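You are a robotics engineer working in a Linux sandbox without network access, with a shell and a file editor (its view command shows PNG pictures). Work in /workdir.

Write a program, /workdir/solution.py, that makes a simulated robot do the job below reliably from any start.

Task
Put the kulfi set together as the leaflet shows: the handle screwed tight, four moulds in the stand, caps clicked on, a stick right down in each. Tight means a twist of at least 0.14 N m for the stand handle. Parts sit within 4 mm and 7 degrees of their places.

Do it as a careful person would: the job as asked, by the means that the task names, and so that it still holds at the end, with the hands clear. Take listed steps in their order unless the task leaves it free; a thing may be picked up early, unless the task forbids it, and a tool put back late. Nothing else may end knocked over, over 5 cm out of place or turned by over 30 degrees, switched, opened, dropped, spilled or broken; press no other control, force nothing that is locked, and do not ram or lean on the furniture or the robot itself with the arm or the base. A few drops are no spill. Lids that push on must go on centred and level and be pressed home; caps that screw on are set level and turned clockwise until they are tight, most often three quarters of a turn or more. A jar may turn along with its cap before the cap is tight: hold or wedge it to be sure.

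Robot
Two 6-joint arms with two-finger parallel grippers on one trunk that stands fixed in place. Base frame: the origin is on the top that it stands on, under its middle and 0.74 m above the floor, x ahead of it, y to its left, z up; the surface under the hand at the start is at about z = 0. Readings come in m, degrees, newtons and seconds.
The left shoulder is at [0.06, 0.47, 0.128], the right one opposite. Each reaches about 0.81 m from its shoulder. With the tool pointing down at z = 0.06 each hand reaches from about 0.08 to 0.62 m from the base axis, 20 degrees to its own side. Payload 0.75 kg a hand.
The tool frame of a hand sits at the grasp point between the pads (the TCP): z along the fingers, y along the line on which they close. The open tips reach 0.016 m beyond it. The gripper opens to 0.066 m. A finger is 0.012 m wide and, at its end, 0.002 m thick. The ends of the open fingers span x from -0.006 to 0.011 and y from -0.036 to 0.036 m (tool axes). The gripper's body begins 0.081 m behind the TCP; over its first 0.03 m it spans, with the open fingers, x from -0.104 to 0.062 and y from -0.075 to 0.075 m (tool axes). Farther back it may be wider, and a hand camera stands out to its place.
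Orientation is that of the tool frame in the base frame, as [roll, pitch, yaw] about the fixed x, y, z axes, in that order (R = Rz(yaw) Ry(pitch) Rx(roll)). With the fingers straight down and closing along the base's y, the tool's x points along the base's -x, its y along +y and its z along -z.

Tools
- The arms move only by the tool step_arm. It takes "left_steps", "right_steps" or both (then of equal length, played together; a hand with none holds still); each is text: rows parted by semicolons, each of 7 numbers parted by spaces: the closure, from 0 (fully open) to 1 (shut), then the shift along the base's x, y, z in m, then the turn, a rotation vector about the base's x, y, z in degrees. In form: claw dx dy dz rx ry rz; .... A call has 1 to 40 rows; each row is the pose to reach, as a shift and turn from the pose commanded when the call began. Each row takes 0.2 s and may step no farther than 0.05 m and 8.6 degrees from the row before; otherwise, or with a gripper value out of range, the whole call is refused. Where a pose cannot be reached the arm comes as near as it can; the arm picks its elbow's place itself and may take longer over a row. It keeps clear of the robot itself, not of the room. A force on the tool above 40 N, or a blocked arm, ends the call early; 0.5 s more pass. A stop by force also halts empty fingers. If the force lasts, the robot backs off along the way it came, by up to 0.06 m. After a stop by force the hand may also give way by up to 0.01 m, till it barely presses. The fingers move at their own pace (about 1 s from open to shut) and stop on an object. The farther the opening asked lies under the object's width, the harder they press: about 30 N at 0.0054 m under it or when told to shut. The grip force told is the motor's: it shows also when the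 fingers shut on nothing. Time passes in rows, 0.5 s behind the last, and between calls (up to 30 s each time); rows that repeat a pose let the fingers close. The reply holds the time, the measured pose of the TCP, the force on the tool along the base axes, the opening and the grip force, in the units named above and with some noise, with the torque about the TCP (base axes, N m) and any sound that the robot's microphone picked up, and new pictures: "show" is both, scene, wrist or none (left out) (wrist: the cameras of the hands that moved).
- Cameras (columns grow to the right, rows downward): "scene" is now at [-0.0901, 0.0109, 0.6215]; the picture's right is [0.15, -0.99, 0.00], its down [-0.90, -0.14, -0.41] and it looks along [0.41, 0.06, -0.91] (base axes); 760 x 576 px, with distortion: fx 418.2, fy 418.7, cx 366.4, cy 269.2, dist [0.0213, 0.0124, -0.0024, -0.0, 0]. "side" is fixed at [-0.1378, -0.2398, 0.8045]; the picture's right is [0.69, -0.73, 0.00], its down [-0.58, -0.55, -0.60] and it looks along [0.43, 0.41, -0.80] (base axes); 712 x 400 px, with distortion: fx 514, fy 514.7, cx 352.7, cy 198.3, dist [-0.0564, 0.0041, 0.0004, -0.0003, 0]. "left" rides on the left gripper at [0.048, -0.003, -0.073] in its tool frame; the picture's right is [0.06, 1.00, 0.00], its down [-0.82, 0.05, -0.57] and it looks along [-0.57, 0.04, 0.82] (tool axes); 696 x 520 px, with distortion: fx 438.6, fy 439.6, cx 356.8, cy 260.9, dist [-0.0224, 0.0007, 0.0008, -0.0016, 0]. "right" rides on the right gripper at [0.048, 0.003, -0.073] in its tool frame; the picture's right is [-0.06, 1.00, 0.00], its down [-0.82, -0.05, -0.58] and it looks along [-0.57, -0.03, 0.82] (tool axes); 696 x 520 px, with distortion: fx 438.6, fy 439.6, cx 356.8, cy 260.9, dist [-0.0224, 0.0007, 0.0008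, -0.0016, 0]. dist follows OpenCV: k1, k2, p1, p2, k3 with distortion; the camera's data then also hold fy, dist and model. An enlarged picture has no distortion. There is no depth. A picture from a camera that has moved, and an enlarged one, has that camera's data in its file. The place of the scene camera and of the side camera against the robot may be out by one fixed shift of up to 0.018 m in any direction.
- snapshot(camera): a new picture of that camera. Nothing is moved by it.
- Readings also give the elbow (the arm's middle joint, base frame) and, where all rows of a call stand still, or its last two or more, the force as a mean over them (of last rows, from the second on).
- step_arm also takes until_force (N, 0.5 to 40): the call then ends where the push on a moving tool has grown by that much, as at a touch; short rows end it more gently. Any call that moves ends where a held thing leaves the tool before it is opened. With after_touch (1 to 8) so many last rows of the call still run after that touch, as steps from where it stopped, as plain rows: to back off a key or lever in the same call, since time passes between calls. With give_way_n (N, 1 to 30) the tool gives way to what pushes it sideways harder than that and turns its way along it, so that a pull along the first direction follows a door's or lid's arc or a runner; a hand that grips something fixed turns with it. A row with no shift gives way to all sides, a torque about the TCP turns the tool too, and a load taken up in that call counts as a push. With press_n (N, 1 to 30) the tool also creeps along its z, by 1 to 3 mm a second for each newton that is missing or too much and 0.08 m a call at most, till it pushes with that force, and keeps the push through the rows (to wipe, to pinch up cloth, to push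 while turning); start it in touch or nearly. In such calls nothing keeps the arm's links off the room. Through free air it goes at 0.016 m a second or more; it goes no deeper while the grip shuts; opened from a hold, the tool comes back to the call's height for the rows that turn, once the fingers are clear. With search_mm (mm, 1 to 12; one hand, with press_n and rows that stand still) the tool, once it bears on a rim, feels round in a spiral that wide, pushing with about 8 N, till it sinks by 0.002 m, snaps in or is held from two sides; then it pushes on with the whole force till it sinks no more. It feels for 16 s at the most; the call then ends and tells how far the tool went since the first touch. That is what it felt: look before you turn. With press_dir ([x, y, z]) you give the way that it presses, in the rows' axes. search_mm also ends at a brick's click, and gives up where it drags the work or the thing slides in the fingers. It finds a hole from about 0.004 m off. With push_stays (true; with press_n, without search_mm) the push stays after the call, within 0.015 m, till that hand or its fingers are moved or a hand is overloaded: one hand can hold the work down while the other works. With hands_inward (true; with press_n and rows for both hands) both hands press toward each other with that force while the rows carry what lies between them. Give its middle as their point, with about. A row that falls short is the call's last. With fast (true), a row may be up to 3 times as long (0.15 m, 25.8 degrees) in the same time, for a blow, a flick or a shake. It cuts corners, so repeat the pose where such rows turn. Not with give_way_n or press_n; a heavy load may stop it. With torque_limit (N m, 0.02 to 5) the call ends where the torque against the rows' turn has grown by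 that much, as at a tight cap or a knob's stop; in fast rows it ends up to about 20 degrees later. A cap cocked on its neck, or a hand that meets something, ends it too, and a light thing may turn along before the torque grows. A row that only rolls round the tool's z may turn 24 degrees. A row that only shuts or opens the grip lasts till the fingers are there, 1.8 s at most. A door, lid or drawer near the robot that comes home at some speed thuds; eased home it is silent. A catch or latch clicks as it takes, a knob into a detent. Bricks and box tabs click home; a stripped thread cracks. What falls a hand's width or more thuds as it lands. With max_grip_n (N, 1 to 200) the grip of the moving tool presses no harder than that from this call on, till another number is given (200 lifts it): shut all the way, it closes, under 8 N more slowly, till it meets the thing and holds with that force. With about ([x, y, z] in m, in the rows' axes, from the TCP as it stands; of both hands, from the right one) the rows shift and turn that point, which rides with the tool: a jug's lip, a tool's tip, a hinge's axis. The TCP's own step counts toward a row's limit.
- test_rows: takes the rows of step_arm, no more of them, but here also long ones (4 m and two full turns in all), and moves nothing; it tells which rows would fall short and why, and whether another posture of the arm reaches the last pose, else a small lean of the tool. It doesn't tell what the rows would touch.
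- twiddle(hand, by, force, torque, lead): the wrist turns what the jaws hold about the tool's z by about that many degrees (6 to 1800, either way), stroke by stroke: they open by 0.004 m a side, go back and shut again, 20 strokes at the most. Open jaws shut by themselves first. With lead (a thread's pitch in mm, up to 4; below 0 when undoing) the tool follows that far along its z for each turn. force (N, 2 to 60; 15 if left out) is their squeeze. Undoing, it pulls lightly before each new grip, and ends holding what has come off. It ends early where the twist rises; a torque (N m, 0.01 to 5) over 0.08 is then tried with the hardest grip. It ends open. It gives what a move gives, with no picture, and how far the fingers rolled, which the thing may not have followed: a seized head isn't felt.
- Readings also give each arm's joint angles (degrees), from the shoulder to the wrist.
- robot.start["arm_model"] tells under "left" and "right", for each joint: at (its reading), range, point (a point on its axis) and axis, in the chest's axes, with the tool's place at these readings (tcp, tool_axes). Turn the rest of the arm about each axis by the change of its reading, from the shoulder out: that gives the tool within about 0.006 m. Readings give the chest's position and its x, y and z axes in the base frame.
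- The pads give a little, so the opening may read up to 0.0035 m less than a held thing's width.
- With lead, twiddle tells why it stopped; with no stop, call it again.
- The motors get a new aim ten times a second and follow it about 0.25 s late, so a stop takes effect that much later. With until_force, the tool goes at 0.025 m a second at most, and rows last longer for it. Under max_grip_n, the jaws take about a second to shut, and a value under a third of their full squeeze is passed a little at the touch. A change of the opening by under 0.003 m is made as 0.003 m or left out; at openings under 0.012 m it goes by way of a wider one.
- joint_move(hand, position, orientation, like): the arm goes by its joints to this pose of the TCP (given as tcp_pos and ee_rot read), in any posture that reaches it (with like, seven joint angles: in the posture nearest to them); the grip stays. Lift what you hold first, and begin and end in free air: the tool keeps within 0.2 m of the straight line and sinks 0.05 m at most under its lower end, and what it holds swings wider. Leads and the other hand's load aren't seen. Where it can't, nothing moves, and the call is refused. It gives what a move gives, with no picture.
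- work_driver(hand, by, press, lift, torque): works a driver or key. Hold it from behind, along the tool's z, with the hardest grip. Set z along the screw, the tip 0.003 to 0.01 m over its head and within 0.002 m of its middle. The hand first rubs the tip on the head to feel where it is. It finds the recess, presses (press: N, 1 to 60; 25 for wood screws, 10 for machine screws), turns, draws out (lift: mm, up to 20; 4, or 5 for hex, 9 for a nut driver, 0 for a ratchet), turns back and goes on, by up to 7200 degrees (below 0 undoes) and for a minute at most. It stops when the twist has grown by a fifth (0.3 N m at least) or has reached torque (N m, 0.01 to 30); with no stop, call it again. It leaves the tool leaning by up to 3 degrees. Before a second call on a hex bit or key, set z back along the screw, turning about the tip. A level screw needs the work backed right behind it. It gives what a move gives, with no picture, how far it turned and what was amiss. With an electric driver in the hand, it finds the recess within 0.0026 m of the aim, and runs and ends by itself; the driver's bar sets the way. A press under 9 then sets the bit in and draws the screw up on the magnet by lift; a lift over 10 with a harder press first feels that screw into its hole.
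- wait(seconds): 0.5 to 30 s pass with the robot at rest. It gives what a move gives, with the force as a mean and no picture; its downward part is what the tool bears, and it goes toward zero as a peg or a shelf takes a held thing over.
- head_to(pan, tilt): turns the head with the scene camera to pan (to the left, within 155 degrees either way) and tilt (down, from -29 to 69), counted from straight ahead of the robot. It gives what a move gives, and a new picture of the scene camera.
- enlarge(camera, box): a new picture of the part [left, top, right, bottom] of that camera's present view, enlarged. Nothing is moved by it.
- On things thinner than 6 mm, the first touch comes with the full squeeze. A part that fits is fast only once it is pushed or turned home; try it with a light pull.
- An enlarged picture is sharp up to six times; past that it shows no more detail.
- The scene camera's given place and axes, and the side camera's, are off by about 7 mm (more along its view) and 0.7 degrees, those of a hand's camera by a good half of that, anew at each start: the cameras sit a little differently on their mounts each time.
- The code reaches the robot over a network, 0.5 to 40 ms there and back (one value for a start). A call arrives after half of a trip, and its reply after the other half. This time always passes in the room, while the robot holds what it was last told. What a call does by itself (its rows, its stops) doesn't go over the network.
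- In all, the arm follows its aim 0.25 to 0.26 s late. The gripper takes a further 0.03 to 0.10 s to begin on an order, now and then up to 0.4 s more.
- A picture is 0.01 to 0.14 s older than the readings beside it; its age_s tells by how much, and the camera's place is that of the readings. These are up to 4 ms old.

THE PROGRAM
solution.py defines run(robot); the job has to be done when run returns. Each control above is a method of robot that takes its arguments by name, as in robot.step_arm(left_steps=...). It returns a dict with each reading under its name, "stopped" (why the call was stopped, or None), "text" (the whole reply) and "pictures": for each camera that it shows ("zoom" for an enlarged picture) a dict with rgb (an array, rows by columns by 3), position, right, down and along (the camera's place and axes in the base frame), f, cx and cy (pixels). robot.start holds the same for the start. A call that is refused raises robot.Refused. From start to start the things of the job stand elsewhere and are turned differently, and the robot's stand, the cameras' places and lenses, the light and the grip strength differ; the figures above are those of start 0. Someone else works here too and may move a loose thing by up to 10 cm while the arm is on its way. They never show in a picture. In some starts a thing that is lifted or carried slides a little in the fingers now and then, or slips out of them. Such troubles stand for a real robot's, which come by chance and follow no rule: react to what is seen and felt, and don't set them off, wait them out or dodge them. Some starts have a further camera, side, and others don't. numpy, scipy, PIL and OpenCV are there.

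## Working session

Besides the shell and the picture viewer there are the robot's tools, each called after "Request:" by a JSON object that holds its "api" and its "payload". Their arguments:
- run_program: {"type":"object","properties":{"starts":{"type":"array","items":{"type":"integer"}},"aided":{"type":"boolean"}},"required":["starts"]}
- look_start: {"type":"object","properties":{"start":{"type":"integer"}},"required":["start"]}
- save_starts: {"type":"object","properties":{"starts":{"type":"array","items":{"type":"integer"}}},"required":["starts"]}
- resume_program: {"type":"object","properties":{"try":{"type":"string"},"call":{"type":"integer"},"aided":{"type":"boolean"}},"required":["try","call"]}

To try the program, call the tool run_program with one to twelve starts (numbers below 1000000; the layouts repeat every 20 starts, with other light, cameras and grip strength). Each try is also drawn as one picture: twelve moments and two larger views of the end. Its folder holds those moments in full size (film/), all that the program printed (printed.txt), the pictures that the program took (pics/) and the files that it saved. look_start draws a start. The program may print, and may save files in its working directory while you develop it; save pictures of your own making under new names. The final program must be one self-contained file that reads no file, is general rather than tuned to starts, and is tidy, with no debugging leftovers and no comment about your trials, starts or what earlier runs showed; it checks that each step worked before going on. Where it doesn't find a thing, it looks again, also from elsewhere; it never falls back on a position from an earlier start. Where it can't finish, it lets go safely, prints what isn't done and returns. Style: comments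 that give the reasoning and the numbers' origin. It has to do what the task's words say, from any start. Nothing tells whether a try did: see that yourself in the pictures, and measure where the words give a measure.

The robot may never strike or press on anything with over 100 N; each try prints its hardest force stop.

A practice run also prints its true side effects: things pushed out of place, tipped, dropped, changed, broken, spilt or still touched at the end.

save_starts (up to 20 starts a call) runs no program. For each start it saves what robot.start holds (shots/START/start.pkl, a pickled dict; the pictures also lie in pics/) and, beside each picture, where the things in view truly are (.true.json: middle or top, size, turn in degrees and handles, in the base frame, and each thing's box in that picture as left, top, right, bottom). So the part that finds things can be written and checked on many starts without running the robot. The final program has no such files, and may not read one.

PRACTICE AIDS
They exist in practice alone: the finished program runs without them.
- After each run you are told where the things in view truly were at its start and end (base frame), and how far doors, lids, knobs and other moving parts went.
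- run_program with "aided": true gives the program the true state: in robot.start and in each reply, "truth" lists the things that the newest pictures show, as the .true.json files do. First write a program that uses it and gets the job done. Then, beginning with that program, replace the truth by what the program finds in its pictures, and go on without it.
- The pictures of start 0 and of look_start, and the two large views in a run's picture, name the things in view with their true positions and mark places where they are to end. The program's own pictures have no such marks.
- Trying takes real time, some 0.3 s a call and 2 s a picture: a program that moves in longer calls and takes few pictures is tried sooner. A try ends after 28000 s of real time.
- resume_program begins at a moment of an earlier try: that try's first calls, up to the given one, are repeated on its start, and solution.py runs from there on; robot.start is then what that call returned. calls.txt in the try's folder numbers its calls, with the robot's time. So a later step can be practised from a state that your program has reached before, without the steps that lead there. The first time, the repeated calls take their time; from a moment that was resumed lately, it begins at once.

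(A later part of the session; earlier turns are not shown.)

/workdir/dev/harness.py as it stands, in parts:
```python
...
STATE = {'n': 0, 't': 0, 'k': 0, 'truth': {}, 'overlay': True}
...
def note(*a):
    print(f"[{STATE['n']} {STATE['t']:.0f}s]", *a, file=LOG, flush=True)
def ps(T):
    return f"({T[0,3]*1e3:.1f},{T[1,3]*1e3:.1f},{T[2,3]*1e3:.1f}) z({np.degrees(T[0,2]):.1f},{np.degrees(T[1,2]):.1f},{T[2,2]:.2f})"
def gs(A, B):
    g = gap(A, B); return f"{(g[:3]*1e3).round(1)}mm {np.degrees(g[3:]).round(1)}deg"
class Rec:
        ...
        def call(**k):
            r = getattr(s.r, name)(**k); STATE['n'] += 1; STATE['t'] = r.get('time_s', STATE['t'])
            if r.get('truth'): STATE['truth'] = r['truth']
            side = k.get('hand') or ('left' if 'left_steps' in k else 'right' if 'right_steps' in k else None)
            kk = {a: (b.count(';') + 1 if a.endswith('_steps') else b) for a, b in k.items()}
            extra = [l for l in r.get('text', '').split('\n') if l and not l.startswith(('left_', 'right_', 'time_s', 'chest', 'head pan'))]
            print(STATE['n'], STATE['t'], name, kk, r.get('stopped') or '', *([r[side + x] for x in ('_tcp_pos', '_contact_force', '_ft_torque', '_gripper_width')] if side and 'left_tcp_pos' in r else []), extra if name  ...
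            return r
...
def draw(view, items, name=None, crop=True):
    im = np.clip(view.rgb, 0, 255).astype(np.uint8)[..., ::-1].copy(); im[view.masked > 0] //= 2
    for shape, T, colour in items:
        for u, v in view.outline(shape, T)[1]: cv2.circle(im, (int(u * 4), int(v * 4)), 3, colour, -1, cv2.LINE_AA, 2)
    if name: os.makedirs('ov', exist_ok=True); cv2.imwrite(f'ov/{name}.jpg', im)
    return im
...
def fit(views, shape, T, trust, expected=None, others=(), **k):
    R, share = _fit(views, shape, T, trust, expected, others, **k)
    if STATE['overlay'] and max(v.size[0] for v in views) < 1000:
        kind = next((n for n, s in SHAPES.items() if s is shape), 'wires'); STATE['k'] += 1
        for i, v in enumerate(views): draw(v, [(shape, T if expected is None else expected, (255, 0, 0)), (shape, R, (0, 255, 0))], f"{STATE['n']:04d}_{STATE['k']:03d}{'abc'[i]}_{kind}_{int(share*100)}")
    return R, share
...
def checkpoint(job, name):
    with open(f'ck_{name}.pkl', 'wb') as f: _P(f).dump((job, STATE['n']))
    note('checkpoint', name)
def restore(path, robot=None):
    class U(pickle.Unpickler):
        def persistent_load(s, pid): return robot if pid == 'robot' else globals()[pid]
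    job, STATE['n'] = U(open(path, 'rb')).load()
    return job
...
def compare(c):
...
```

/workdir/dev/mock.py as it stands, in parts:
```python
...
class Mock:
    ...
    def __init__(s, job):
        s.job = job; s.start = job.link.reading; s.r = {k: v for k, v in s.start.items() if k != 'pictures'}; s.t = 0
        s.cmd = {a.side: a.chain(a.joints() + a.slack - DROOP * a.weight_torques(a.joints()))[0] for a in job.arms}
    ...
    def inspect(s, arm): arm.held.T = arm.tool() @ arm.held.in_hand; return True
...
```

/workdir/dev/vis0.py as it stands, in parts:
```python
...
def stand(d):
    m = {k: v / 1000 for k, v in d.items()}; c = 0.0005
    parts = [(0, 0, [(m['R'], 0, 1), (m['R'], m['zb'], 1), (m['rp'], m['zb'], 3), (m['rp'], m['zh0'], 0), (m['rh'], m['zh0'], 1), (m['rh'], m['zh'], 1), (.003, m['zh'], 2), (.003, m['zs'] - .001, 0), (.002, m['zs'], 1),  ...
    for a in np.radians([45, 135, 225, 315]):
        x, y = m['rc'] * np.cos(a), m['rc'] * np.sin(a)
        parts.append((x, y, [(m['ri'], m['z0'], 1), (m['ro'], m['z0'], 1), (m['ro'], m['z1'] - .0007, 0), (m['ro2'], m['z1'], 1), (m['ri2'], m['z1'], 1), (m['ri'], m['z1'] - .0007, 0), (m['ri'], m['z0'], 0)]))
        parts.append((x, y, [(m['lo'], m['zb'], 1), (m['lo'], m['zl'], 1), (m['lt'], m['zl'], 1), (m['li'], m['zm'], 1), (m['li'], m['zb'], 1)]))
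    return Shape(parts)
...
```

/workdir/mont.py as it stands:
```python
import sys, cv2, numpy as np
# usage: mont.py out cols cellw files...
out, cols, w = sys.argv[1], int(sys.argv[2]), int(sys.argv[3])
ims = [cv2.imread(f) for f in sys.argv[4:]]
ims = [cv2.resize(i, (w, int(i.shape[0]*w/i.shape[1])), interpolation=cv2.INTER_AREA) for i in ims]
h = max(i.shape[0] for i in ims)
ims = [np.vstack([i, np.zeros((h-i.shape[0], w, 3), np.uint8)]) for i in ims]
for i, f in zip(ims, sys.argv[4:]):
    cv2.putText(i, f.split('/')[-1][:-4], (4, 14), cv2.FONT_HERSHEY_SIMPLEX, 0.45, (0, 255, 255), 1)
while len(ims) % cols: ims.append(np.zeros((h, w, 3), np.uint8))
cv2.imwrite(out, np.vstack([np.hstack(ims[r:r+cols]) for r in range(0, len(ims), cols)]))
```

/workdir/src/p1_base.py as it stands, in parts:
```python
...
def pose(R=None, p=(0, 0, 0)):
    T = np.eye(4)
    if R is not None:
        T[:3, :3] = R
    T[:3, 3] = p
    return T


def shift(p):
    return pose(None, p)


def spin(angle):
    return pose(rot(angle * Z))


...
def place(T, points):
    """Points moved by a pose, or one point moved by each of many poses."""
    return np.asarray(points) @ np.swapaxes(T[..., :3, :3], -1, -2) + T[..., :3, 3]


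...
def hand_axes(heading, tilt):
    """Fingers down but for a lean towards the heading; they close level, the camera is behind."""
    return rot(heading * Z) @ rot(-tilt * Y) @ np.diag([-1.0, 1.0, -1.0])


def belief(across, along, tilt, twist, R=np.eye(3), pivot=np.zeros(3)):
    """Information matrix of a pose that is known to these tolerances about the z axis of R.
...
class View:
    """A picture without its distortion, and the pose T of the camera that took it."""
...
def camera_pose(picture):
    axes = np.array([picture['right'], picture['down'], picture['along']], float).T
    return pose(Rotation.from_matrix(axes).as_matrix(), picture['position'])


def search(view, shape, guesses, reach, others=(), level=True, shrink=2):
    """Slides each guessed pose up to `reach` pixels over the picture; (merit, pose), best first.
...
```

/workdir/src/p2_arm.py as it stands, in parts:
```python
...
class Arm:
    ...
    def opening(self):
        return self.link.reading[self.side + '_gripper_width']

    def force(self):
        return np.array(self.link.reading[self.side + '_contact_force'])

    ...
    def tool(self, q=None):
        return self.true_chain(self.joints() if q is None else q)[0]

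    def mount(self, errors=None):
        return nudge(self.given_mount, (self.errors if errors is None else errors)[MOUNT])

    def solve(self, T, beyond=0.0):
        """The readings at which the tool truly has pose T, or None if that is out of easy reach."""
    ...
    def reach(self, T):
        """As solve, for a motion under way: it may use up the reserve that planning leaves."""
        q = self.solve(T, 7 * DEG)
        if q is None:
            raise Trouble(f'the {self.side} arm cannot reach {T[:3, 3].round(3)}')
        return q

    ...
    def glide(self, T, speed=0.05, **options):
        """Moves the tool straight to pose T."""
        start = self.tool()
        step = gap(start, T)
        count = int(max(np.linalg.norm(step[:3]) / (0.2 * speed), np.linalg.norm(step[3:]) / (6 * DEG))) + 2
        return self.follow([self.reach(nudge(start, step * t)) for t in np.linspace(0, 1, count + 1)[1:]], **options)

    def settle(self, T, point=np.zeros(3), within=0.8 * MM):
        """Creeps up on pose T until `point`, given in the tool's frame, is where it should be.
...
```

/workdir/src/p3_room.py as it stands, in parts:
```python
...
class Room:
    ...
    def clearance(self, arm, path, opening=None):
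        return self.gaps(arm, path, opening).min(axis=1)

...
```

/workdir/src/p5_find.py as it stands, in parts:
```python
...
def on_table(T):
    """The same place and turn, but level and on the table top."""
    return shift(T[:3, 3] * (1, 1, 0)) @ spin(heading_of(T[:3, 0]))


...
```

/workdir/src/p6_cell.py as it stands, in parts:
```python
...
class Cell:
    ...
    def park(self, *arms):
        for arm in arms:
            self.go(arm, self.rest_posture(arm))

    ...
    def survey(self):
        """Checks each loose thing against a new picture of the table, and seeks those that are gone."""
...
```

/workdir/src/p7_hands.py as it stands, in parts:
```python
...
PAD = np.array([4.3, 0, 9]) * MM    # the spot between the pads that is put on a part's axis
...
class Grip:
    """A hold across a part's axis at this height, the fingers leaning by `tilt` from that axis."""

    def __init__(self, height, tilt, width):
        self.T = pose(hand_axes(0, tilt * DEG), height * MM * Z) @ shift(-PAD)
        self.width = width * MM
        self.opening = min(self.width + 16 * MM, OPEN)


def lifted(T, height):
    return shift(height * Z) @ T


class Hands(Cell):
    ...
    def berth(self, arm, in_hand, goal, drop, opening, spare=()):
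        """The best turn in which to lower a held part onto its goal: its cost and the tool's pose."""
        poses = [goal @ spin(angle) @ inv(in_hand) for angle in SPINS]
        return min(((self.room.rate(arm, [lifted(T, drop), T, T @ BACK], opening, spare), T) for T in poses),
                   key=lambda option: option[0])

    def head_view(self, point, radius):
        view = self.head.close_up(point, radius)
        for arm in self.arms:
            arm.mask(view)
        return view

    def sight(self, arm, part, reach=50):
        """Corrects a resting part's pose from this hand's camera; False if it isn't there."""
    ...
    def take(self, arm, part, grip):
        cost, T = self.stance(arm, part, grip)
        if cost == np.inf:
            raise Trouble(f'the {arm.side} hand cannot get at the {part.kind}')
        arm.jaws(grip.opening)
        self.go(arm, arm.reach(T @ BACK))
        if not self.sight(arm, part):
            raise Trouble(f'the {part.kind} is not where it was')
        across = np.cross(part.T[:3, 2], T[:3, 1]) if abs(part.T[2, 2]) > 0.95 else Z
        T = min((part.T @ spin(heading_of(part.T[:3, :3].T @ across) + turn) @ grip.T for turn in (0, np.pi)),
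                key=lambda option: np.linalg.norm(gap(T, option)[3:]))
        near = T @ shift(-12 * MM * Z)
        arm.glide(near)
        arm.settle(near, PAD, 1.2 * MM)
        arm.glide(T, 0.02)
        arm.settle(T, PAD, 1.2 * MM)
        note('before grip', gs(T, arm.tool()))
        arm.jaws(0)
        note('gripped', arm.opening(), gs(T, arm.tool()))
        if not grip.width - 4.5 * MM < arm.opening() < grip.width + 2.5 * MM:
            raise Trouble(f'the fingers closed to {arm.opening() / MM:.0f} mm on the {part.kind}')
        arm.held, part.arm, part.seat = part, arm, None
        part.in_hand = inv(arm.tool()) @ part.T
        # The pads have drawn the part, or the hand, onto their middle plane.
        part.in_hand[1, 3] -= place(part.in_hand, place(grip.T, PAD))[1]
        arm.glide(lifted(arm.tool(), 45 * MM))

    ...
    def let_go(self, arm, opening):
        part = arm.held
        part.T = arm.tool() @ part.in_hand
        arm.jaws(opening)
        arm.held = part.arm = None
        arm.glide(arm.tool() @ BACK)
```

View /workdir/m.png

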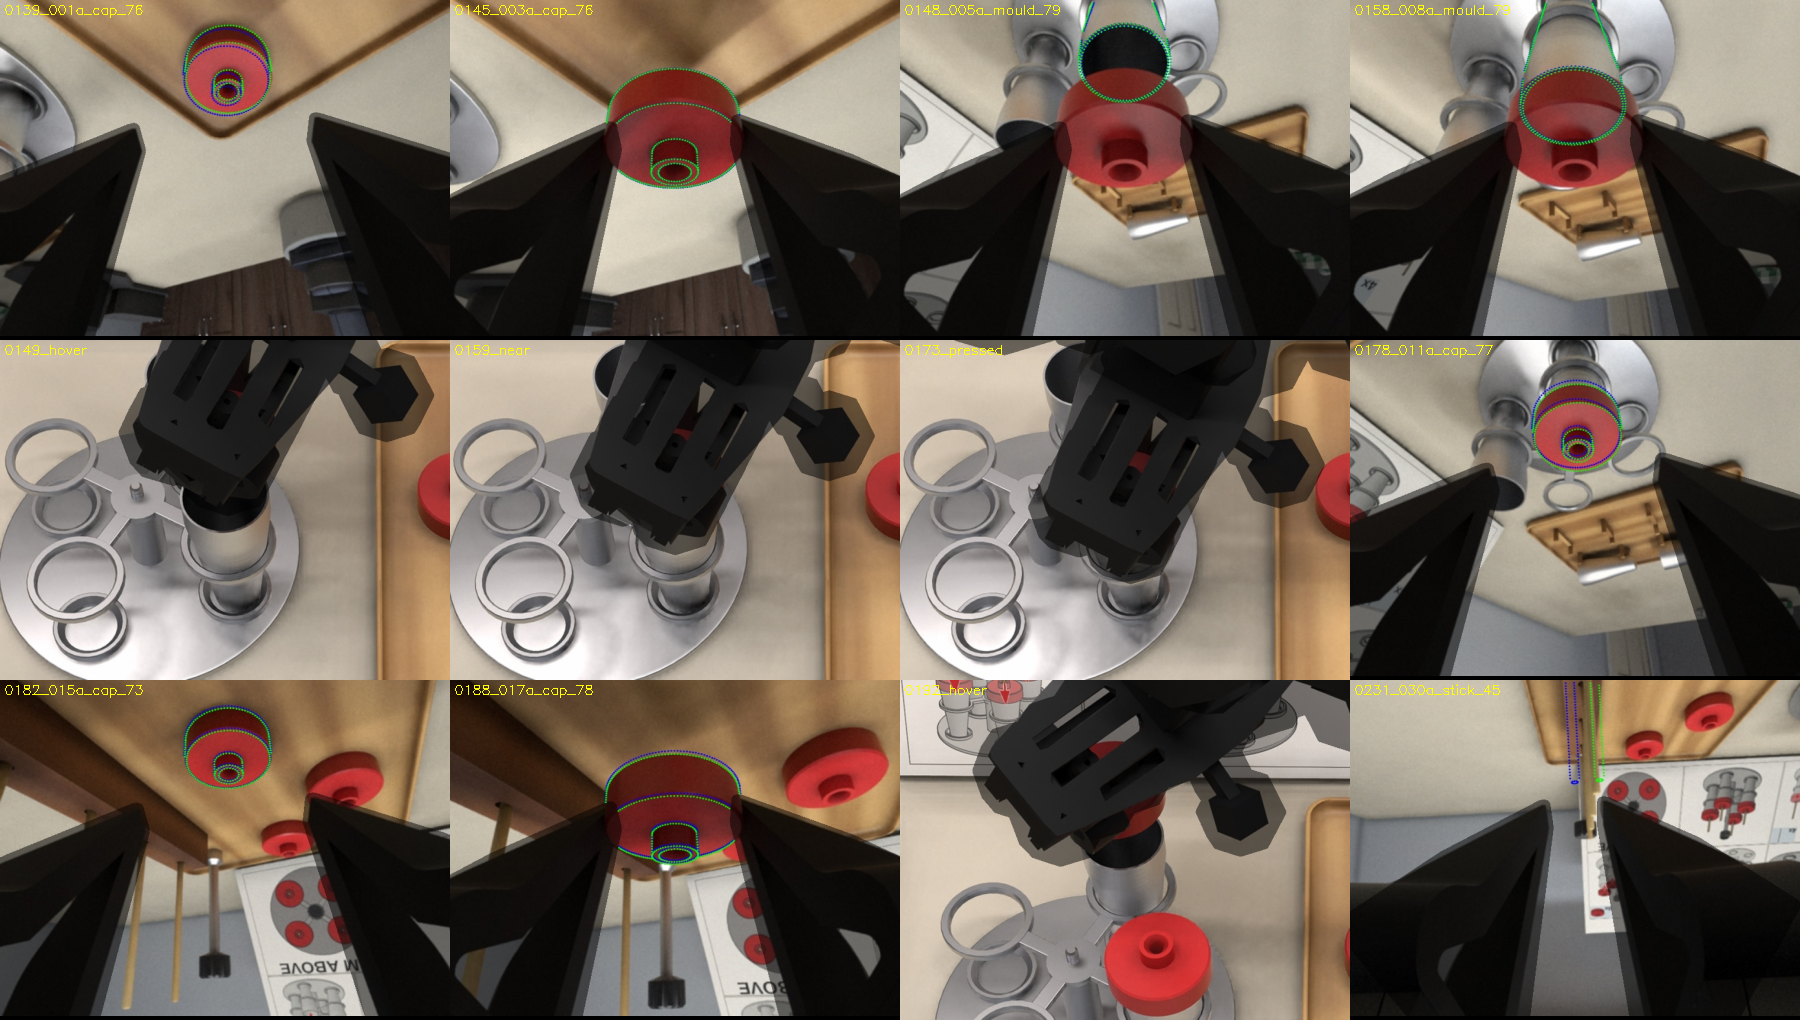

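```bash
cd /workdir && cat > dev/c1.py <<'EOF'
from harness import *
c = restore('/workdir/runs/013_start0/ck_caps.pkl')
arm = c.right
for p in c.room.parts: print(p.kind, ps(p.T))
print(c.room.fixtures.keys())
EOF
cd dev && python3 c1.py; cd ../runs/013_start0; ls film pics | head -60; cat calls.txt | sed -n 180,192p
```

```text
stand (310.8,115.7,-0.5) z(-0.0,0.0,1.00)
rack (285.7,-180.8,-0.5) z(-1.8,-0.3,1.00)
handle (407.9,-178.5,4.3) z(-0.2,-0.0,1.00)
mould (284.8,67.9,3.8) z(-0.1,0.4,1.00)
mould (352.3,90.7,4.5) z(1.2,-0.2,1.00)
mould (326.2,376.4,29.2) z(57.3,0.5,0.00)
mould (198.0,375.3,29.1) z(57.3,0.5,-0.00)
cap (285.3,70.7,82.0) z(-0.2,-0.1,1.00)
cap (355.7,91.7,82.8) z(0.0,-0.0,1.00)
cap (339.7,-44.1,4.4) z(-1.6,-0.1,1.00)
cap (401.9,-98.4,4.6) z(-1.8,0.1,1.00)
stick (220.8,-183.6,-2.5) z(-1.1,0.3,1.00)
stick (266.3,-183.3,-1.1) z(-1.9,-0.7,1.00)
stick (307.9,-180.6,0.2) z(-1.9,-0.1,1.00)
stick (354.3,-180.7,1.8) z(-1.3,0.2,1.00)
dict_keys(['pole', 'leaflet', ('cradle', 0, 13.5), ('cradle', 0, 78.5), ('cradle', 1, 13.5), ('cradle', 1, 78.5), ('cradle', 2, 13.5), ('cradle', 2, 78.5), ('cradle', 3, 13.5), ('cradle', 3, 78.5)])
film:
00_133s.png
01_164s.png
02_173s.png
03_203s.png
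04_226s.png
05_240s.png
06_260s.png
07_274s.png
08_305s.png
09_338s.png
10_357s.png
11_366s.png

pics:
163_scene.json
163_scene.png
166_right.json
166_right.png
173_right.json
173_right.png
175_right.json
175_right.png
176_right.json
176_right.png
177_zoom.json
177_zoom.png
186_right.json
186_right.png
187_right.json
187_right.png
188_zoom.json
188_zoom.png
193_zoom.json
193_zoom.png
202_zoom.json
202_zoom.png
203_right.json
203_right.png
208_right.json
208_right.png
209_right.json
209_right.png
212_right.json
212_right.png
219_right.json
219_right.png
221_right.json
221_right.png
222_right.json
222_right.png
223_zoom.json
223_zoom.png
237_right.json
237_right.png
238_right.json
238_right.png
239_zoom.json
239_zoom.png
244_zoom.json
180 311.1 s step_arm
181 315.4 s step_arm
182 315.4 s snapshot
183 317.4 s step_arm
184 318.4 s step_arm
185 319.9 s step_arm
186 321.5 s step_arm
187 323.2 s step_arm
188 323.2 s snapshot
189 327.2 s step_arm
190 327.2 s snapshot
191 327.4 s snapshot
192 327.5 s enlarge
```

View /workdir/runs/013_start0/film.png

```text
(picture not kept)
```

```bash
cd /workdir && cat > dev/c2.py <<'EOF'
from harness import *
STATE['overlay'] = False
c = restore('/workdir/runs/013_start0/ck_caps.pkl'); arm = c.right
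def load(n):
    p = json.load(open(n + '.json')); p['rgb'] = cv2.imread(n + '.png')[..., ::-1]
    read = camera_pose(p) @ inv(arm.given_mount)
    e, arm.errors = arm.errors, np.zeros(24); q = arm.solve(read, 10 * DEG); arm.errors = e
    return View(p, arm.tool(q) @ arm.mount()), q
for n in sorted(glob.glob('/workdir/runs/013_start0/pics/*_right.png')):
    v, q = load(n[:-4]); out = []
    for kind, p in (('cap', (.341, -.045)), ('cap', (.403, -.1)), ('handle', (.408, -.18))):
        T0 = shift([*p, .004]); s = search(v, SHAPES[kind], [T0], 40)
        if s:
            T, sh = fit([v], SHAPES[kind], s[0][1], belief(10 * MM, .5 * MM, .5 * DEG, 5 * DEG))
            if sh > .55: out.append((kind, p, gs(T0, T)[:22], round(sh, 2)))
    print(n[-14:], ps(arm.tool(q)), out, 'clear', c.room.clearance(arm, q).round(4))
EOF
cd dev && python3 c2.py
```

```text
/166_right.png (232.2,-57.4,90.0) z(-14.4,11.5,-0.95) [] clear [0.0415]
/173_right.png (215.7,-41.8,65.4) z(-15.2,11.4,-0.94) [] clear [0.0441]
/175_right.png (286.6,70.1,144.5) z(6.7,19.4,-0.93) [] clear [0.032]
/176_right.png (286.7,70.2,144.5) z(6.8,19.4,-0.93) [] clear [0.032]
/186_right.png (286.2,71.7,117.2) z(6.3,18.9,-0.94) [] clear [0.0083]
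/187_right.png (286.2,71.7,117.2) z(6.3,18.9,-0.94) [] clear [0.0083]
/203_right.png (285.7,70.6,96.9) z(6.4,18.2,-0.94) [] clear [0.0075]
/208_right.png (277.5,48.7,157.1) z(6.2,17.6,-0.95) [] clear [0.0471]
/209_right.png (277.5,48.7,157.2) z(6.2,17.6,-0.95) [] clear [0.0472]
/212_right.png (245.3,-87.7,85.4) z(27.0,-11.0,-0.86) [('cap', (0.341, -0.045), '[1.  0.1 0.1]mm [ 0.  ', np.float64(0.65)), ('cap', (0.403, -0.1), '[ 2.8 -0.4  0.1]mm [ 0', np.float64(0.7)), ('handle', (0.408, -0.18), '[ 1.5 -0.4  0.8]mm [ 0', np.float64(0.75))] clear [0.0405]
/219_right.png (280.2,-100.8,66.0) z(26.7,-11.4,-0.86) [('cap', (0.341, -0.045), '[5.1 4.7 0.1]mm [ 0.  ', np.float64(0.75)), ('handle', (0.408, -0.18), '[3.1 3.9 0.6]mm [ 0.2 ', np.float64(0.71))] clear [0.019]
/221_right.png (350.6,93.0,146.5) z(19.5,21.6,-0.86) [] clear [0.0303]
/222_right.png (350.6,93.2,146.4) z(19.5,21.6,-0.86) [] clear [0.0301]
/237_right.png (354.7,93.3,117.9) z(19.4,21.1,-0.87) [] clear [0.0062]
/238_right.png (354.7,93.3,117.9) z(19.4,21.1,-0.87) [] clear [0.0062]
/254_right.png (354.3,91.4,100.5) z(19.5,20.7,-0.87) [] clear [0.0065]
/259_right.png (332.6,66.7,157.2) z(19.6,20.3,-0.87) [] clear [0.0412]
/260_right.png (332.5,66.5,157.0) z(19.6,20.3,-0.87) [] clear [0.041]
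/264_right.png (163.5,-182.9,178.3) z(41.2,0.8,-0.70) [('cap', (0.341, -0.045), '[6.6 4.4 0. ]mm [ 0.  ', np.float64(0.71)), ('cap', (0.403, -0.1), '[7.5 3.9 0.1]mm [ 0.  ', np.float64(0.75))] clear [0.062]
```

```bash
cd /workdir && python3 - <<'EOF'
import re
s = open('src/p7_hands.py').read()
s = s.replace('''    def __init__(self, height, tilt, width):
        self.T = pose(hand_axes(0, tilt * DEG), height * MM * Z) @ shift(-PAD)
''', '''    def __init__(self, height, tilt, width, pad=PAD):
        self.T = pose(hand_axes(0, tilt * DEG), height * MM * Z) @ shift(-pad)
''')
s = s.replace('''        across = np.cross(part.T[:3, 2], T[:3, 1]) if abs(part.T[2, 2]) > 0.95 else Z
''', '''        across = np.cross(part.T[:3, 2], T[:3, 1]) if abs(part.T[2, 2]) > 0.95 else Z
''')
open('src/p7_hands.py', 'w').write(s)
EOF
cat > solution.py <<'EOF'
import sys; sys.path.insert(0, '/workdir/dev')
import harness as H
from harness import *
def zoom(c, point, r, name):
    v = c.head_view(point, r); draw(v, [], f"{STATE['n']:04d}_{name}"); return v
def extra(r): return [l for l in r.get('text', '').split('\n') if l and not l.startswith(('left_', 'right_', 'time_s', 'chest', 'head pan')) and 'joints allow' not in l]
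def tr(c):
    c.link.call('snapshot', camera='scene')
    note('TRUTH', [t for t in STATE['truth'] if t['name'] in ('kulfi stand', 'stand handle')])
def run(robot):
    robot = Rec(robot); c = restore('/workdir/runs/007_start0/ck_cal.pkl', robot); c.__class__ = Hands
    c.room.parts = []; c.survey(); compare(c)
    handle = c.room.all('handle')[0]; arm = c.right
    g = Grip(111, 15, 27.4)
    c.take(arm, handle, g); c.inspect(arm)
    goal = shift([0.19, 0.04, 0])
    cost, T = c.berth(arm, handle.in_hand, goal, 0.03, g.opening); note('berth', cost, ps(T))
    c.go(arm, arm.reach(lifted(T, 0.03))); c.inspect(arm)
    arm.glide(lifted(T, 0.006)); arm.glide(lifted(T, -0.001), 0.01); note('down', gs(T, arm.tool()), arm.force())
    c.let_go(arm, g.opening); handle.T = on_table(handle.T); c.sight(arm, handle); c.park(arm); tr(c)
    arm = c.left; g = Grip(111, 0, 27.4, np.zeros(3))
    c.take(arm, handle, g); c.inspect(arm); note('in hand', ps(handle.in_hand))
    goal = c.stand.T @ shift(54 * MM * Z)
    cost, T = c.berth(arm, handle.in_hand, goal, 0.03, g.opening); note('berth', cost, ps(T))
    c.go(arm, arm.reach(lifted(T, 0.025))); c.inspect(arm); c.sight(arm, c.stand); zoom(c, goal[:3, 3] + .01 * Z, .04, 'hover')
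    goal = c.stand.T @ shift(54 * MM * Z)
    T = min((goal @ spin(a) @ inv(handle.in_hand) for a in np.arange(0, 360, 1) * DEG), key=lambda A: np.linalg.norm(gap(A, T)[3:]))
    foot = handle.in_hand[:3, 3]
    arm.glide(lifted(T, 0.014), .02); arm.settle(lifted(T, 0.013), foot, .6 * MM); c.inspect(arm); c.sight(arm, c.stand); zoom(c, goal[:3, 3] + .01 * Z, .04, 'near')
    note('rel', ps(inv(c.stand.T) @ handle.T))
    for h in (9, 5, 0):
        r = arm.glide(lifted(T, h * MM), .01); note('down', h, gs(T, arm.tool()), arm.force(), extra(r))
    c.inspect(arm); zoom(c, goal[:3, 3] + .01 * Z, .04, 'low'); note('rel', ps(inv(c.stand.T) @ handle.T)); tr(c)
    checkpoint(c, 'onstud')
    for i in range(3):
        r = c.link.call('twiddle', hand='left', by=360, force=15, torque=0.2, lead=1.0)
        note('twiddle', r['stopped'], extra(r), gs(T, arm.tool()), arm.opening(), arm.force()); zoom(c, goal[:3, 3] + .01 * Z, .04, 'tw'); tr(c)
EOF
python3 dev/mock.py 2>&1 | cut -c1-200 | tail -30
```

```text
[66 9s] before grip [-0. -0. -0.]mm [-0.  0. -0.]deg
[67 10s] gripped 0.0264 [-0. -0. -0.]mm [-0.  0. -0.]deg
[68 12s] berth 0.2007497500976002 (190.5,41.8,120.8) z(3.8,14.3,-0.97)
[71 18s] down [-0. -0. -1.]mm [-0.  0.  0.]deg [ 5.9 -0.3  3.6]
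[75 27s] TRUTH [{'name': 'kulfi stand', 'centre': [0.313, 0.115, 0.032], 'size': [0.152, 0.152, 0.063], 'yaw': -74.0, 'tilt': 0, 'foot_top_z': [0.0, 0.063]}, {'name': 'stand handle', 'centre': [0.408,
[79 38s] before grip [-0.  0. -0.]mm [0. 0. 0.]deg
[80 39s] gripped 0.0264 [-0.  0. -0.]mm [0. 0. 0.]deg
[81 41s] in hand (-0.0,4.2,111.0) z(0.0,0.0,-1.00)
[81 41s] berth 0.38051106167372695 (307.3,118.1,164.6) z(-0.0,0.0,-1.00)
[84 47s] rel (0.1,-0.3,67.8) z(-0.0,0.1,1.00)
[85 48s] down 9 [0. 0. 9.]mm [0. 0. 0.]deg [ 0.6 -0.5 -0.2] []
[86 49s] down 5 [0. 0. 5.]mm [0. 0. 0.]deg [ 0.6 -0.5 -0.2] []
[87 50s] down 0 [ 0.  0. -0.]mm [0. 0. 0.]deg [ 0.6 -0.5 -0.2] []
[87 50s] rel (0.0,0.0,54.0) z(0.0,-0.0,1.00)
[88 50s] TRUTH [{'name': 'kulfi stand', 'centre': [0.313, 0.115, 0.032], 'size': [0.152, 0.152, 0.063], 'yaw': -74.0, 'tilt': 0, 'foot_top_z': [0.0, 0.063]}, {'name': 'stand handle', 'centre': [0.408,
[89 50s] twiddle None [] [ 0.  0. -0.]mm [0. 0. 0.]deg 0.0264 [ 0.6 -0.5 -0.2]
[90 50s] TRUTH [{'name': 'kulfi stand', 'centre': [0.313, 0.115, 0.032], 'size': [0.152, 0.152, 0.063], 'yaw': -74.0, 'tilt': 0, 'foot_top_z': [0.0, 0.063]}, {'name': 'stand handle', 'centre': [0.408,
[91 50s] twiddle None [] [ 0.  0. -0.]mm [0. 0. 0.]deg 0.0264 [ 0.6 -0.5 -0.2]
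[92 50s] TRUTH [{'name': 'kulfi stand', 'centre': [0.313, 0.115, 0.032], 'size': [0.152, 0.152, 0.063], 'yaw': -74.0, 'tilt': 0, 'foot_top_z': [0.0, 0.063]}, {'name': 'stand handle', 'centre': [0.408,
[93 50s] twiddle None [] [ 0.  0. -0.]mm [0. 0. 0.]deg 0.0264 [ 0.6 -0.5 -0.2]
[94 50s] TRUTH [{'name': 'kulfi stand', 'centre': [0.313, 0.115, 0.032], 'size': [0.152, 0.152, 0.063], 'yaw': -74.0, 'tilt': 0, 'foot_top_z': [0.0, 0.063]}, {'name': 'stand handle', 'centre': [0.408,
```

```bash
cd /workdir && python3 - <<'EOF'
s = open('src/p7_hands.py').read()
s = s.replace('''        self.T = pose(hand_axes(0, tilt * DEG), height * MM * Z) @ shift(-pad)
''', '''        self.point = height * MM * Z
        self.T = pose(hand_axes(0, tilt * DEG), self.point) @ shift(-pad)
''').replace("place(part.in_hand, place(grip.T, PAD))[1]", "place(part.in_hand, grip.point)[1]")
open('src/p7_hands.py', 'w').write(s)
EOF
python3 dev/mock.py 2>&1 | cut -c1-120 | grep -v TRUTH | tail -12
```

```text
[79 38s] before grip [-0.  0. -0.]mm [0. 0. 0.]deg
[80 39s] gripped 0.0264 [-0.  0. -0.]mm [0. 0. 0.]deg
[81 41s] in hand (-0.0,-0.0,111.0) z(0.0,0.0,-1.00)
[81 41s] berth 0.3956102173187512 (310.7,115.7,164.6) z(-0.0,0.0,-1.00)
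[84 45s] rel (0.1,-0.1,67.6) z(-0.0,0.0,1.00)
[85 46s] down 9 [0. 0. 9.]mm [ 0. -0. -0.]deg [ 0.6 -0.5 -0.2] []
[86 47s] down 5 [0. 0. 5.]mm [ 0. -0. -0.]deg [ 0.6 -0.5 -0.2] []
[87 49s] down 0 [ 0.  0. -0.]mm [ 0. -0. -0.]deg [ 0.6 -0.5 -0.2] []
[87 49s] rel (0.0,0.0,54.0) z(-0.0,-0.0,1.00)
[89 49s] twiddle None [] [ 0.  0. -0.]mm [ 0. -0. -0.]deg 0.0264 [ 0.6 -0.5 -0.2]
[91 49s] twiddle None [] [ 0.  0. -0.]mm [ 0. -0. -0.]deg 0.0264 [ 0.6 -0.5 -0.2]
[93 49s] twiddle None [] [ 0.  0. -0.]mm [ 0. -0. -0.]deg 0.0264 [ 0.6 -0.5 -0.2]
```

Request:
{"api": "resume_program", "payload": {"try": "007_start0", "call": 62, "aided": true}}

```text
start 0: the program ran to its end; ended at 420 s after 61 calls; force stops 0; side effects: none; picture: runs/014_start0/film.png
truly, at the start (base frame, m): kulfi stand middle [0.313, 0.115, 0.032], turned -74.0 degrees; kulfi mould middle [0.246, 0.375, 0.03], turned -90.0 degrees; kulfi stick middle [0.215, -0.18, 0.072], turned -90.0 degrees; kulfi mould middle [0.246, 0.295, 0.03], turned -90.0 degrees; kulfi stick middle [0.259, -0.182, 0.072], turned -90.0 degrees; kulfi mould middle [0.374, 0.375, 0.03], turned -90.0 degrees; kulfi stick middle [0.303, -0.18, 0.072], turned -90.0 degrees; kulfi mould middle [0.374, 0.295, 0.03], turned -90.0 degrees; kulfi stick middle [0.35, -0.18, 0.072], turned -90.0 degrees; mould cap middle [0.217, -0.045, 0.015], turned -90.0 degrees; mould cap middle [0.279, -0.1, 0.015], turned -90.0 degrees; mould cap middle [0.341, -0.045, 0.015], turned -90.0 degrees; mould cap middle [0.403, -0.1, 0.015], turned -90.0 degrees; stand handle middle [0.408, -0.18, 0.065], turned -90.0 degrees; cap tray middle [0.31, -0.115, 0.018], turned -90.0 degrees; mould tray middle [0.31, 0.335,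 0.013], turned -90.0 degrees
truly, at the end (base frame, m): kulfi stand middle [0.31, 0.113, 0.032], turned -74.0 degrees; kulfi mould middle [0.246, 0.375, 0.03], turned -90.0 degrees; kulfi stick middle [0.214, -0.18, 0.072], turned -90.0 degrees; kulfi mould middle [0.246, 0.295, 0.03], turned -90.0 degrees; kulfi stick middle [0.259, -0.181, 0.072], turned -90.0 degrees; kulfi mould middle [0.374, 0.375, 0.03], turned -90.0 degrees; kulfi stick middle [0.304, -0.181, 0.072], turned -90.0 degrees; kulfi mould middle [0.374, 0.295, 0.03], turned -90.0 degrees; kulfi stick middle [0.349, -0.181, 0.072], turned -90.0 degrees; mould cap middle [0.217, -0.045, 0.015], turned -90.0 degrees; mould cap middle [0.279, -0.101, 0.015], turned -90.0 degrees; mould cap middle [0.341, -0.046, 0.015], turned -90.0 degrees; mould cap middle [0.403, -0.101, 0.015], turned -90.0 degrees; stand handle middle [0.31, 0.113, 0.119], turned -164.0 degrees; mould tray middle [0.31, 0.335, 0.013], turned -90.0 degrees; kulfi leaflet middle [0.566, 0.026, 0.133], turned -91.0 degrees
```

```bash
cd /workdir/runs/014_start0 && grep -v -E 'found|confirm' log.txt | sed -e "s/'size[^]]*\], //g" | cut -c1-420; python3 ../../mont.py ../../m.png 4 450 $(ls ov/*.jpg | awk 'NR>0' | grep -v -E '_00[1]a' | tail -20)
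```

```text
[68 0s] leaflet 0.8262764888834286 (466.6,28.7,6.6) z(0.2,-0.1,1.00)
[69 0s] vs truth stand[-2, 1, -1] mould[-4, 1, -1] stick[4, -3, -7] mould[-3, 1, -1] stick[5, -2, -6] mould[-4, 2, -1] stick[2, 0, -4] mould[-3, 2, -1] stick[3, 0, -3] cap[-1, 0, 0] cap[-1, 0, 0] cap[-2, 1, 1] cap[-2, 2, 1] handle[0, 1, 0] {'stand': 1, 'rack': 1, 'handle': 1, 'mould': 4, 'cap': 4, 'stick': 4}
[72 159s] sight handle 0.72 [1.1 1.3 0. ]mm [0.1 0.1 0. ]deg
[75 163s] before grip [ 0.1  0.3 -0.5]mm [ 0.1 -0.2 -0.1]deg
[76 165s] gripped 0.0263 [ 1.1 -0.7 -2.1]mm [0.2 0.1 0. ]deg
[78 167s] in hand handle 0.75 [-0.3  0.7 -0. ]mm [-0.4 -0.   0.1]deg 0.0263
[78 167s] berth 0.20139264378330804 (190.5,42.4,118.6) z(4.0,14.2,-0.97)
[80 171s] in hand handle 0.8 [ 0.1  0.  -0.3]mm [ 0. -0. -0.]deg 0.0263
[82 174s] down [-0.4 -0.5  0. ]mm [-0.3  0.  -0.1]deg [-1.  -1.3  1.2]
[85 178s] sight handle 0.77 [-0.3  0.1 -0.2]mm [ 0.  -0.3 -0. ]deg
[87 185s] TRUTH [{'name': 'kulfi stand', 'centre': [0.313, 0.115, 0.032], 'yaw': -74.0, 'tilt': 0, 'foot_top_z': [0.0, 0.063]}, {'name': 'stand handle', 'centre': [0.191, 0.04, 0.061], 'yaw': -30.0, 'tilt': 0, 'foot_top_z': [0.0, 0.121]}]
[90 193s] sight handle 0.8 [-0.5  0.9  0.1]mm [0.  0.1 0. ]deg
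[97 201s] before grip [-0.2 -0.  -1.6]mm [ 0.2 -0.   0. ]deg
[98 203s] gripped 0.0263 [-0.2  0.8 -1.8]mm [ 0.4 -0.   0.3]deg
[100 204s] in hand handle 0.8 [ 0.3 -0.4  0.5]mm [0.2 0.1 0. ]deg 0.0263
[100 204s] in hand (-0.9,-1.1,109.8) z(0.2,0.6,-1.00)
[100 204s] berth 0.3681793646447013 (311.1,116.1,163.2) z(0.6,-0.2,-1.00)
[102 209s] in hand handle 0.78 [ 0.1  0.  -0.2]mm [-0.  0.  0.]deg 0.0263
[103 209s] sight stand 0.81 [-0.8 -0.3  0.3]mm [ 0.1 -0.2  0.1]deg
[106 211s] in hand handle 0.69 [ 2.6  0.5 -0.2]mm [-0.3  1.2 -0. ]deg 0.0263
[107 211s] sight stand 0.82 [-0.1  0.4  0.2]mm [ 0.1  0.  -0. ]deg
[108 211s] rel (2.9,0.5,67.6) z(-1.3,-0.4,1.00)
[109 213s] down 9 [-0.1  1.  10.1]mm [-0.  -0.1 -0.1]deg [  7.4 -11.1   1.3] []
[110 214s] down 5 [-0.1  0.2  5.7]mm [-0.1  0.2  0. ]deg [-0.3  1.3  1. ] []
[111 216s] down 0 [-0.2 -0.   4.5]mm [-0.   0.1  0.1]deg [ 2.  -1.9 13.1] []
[112 216s] in hand handle 0.65 [ 1.8  0.8 -0.5]mm [-0.4  0.8  0. ]deg 0.0263
[113 216s] rel (4.0,0.9,59.0) z(-1.8,-0.3,1.00)
[114 216s] TRUTH [{'name': 'kulfi stand', 'centre': [0.313, 0.115, 0.032], 'yaw': -74.0, 'tilt': 0, 'foot_top_z': [0.0, 0.063]}, {'name': 'stand handle', 'centre': [0.313, 0.115, 0.119], 'yaw': -118.0, 'tilt': 0, 'foot_top_z': [0.058, 0.179]}]
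[114 216s] checkpoint onstud
[115 279s] twiddle None ['fingers rolled: 47.0', 'strokes: 4'] [-1.   0.8 -0.8]mm [  1.7   0.2 -96.6]deg 0.0657 [0.  1.2 0.4]
[117 279s] TRUTH [{'name': 'kulfi stand', 'centre': [0.312, 0.115, 0.032], 'yaw': -74.0, 'tilt': 0, 'foot_top_z': [0.0, 0.063]}, {'name': 'stand handle', 'centre': [0.312, 0.115, 0.119], 'yaw': -163.0, 'tilt': 0, 'foot_top_z': [0.058, 0.179]}]
[118 351s] twiddle None ['fingers rolled: 3.0', 'strokes: 3'] [ -1.2   0.3 -15.7]mm [  3.4   1.4 -97.3]deg 0.066 [-0.5  0.9  2.5]
[120 351s] TRUTH [{'name': 'kulfi stand', 'centre': [0.311, 0.115, 0.032], 'yaw': -74.0, 'tilt': 0, 'foot_top_z': [0.0, 0.063]}, {'name': 'stand handle', 'centre': [0.311, 0.115, 0.119], 'yaw': -163.0, 'tilt': 0, 'foot_top_z': [0.058, 0.179]}]
[121 420s] twiddle None ['fingers rolled: 3.0', 'strokes: 3'] [ -1.3  -1.4 -14.9]mm [  4.5   1.1 -69.7]deg 0.0658 [ 1.  -0.5  2.5]
[123 420s] TRUTH [{'name': 'kulfi stand', 'centre': [0.31, 0.113, 0.032], 'yaw': -74.0, 'tilt': 0, 'foot_top_z': [0.0, 0.063]}, {'name': 'stand handle', 'centre': [0.31, 0.113, 0.119], 'yaw': -164.0, 'tilt': 0, 'foot_top_z': [0.058, 0.179]}]
```

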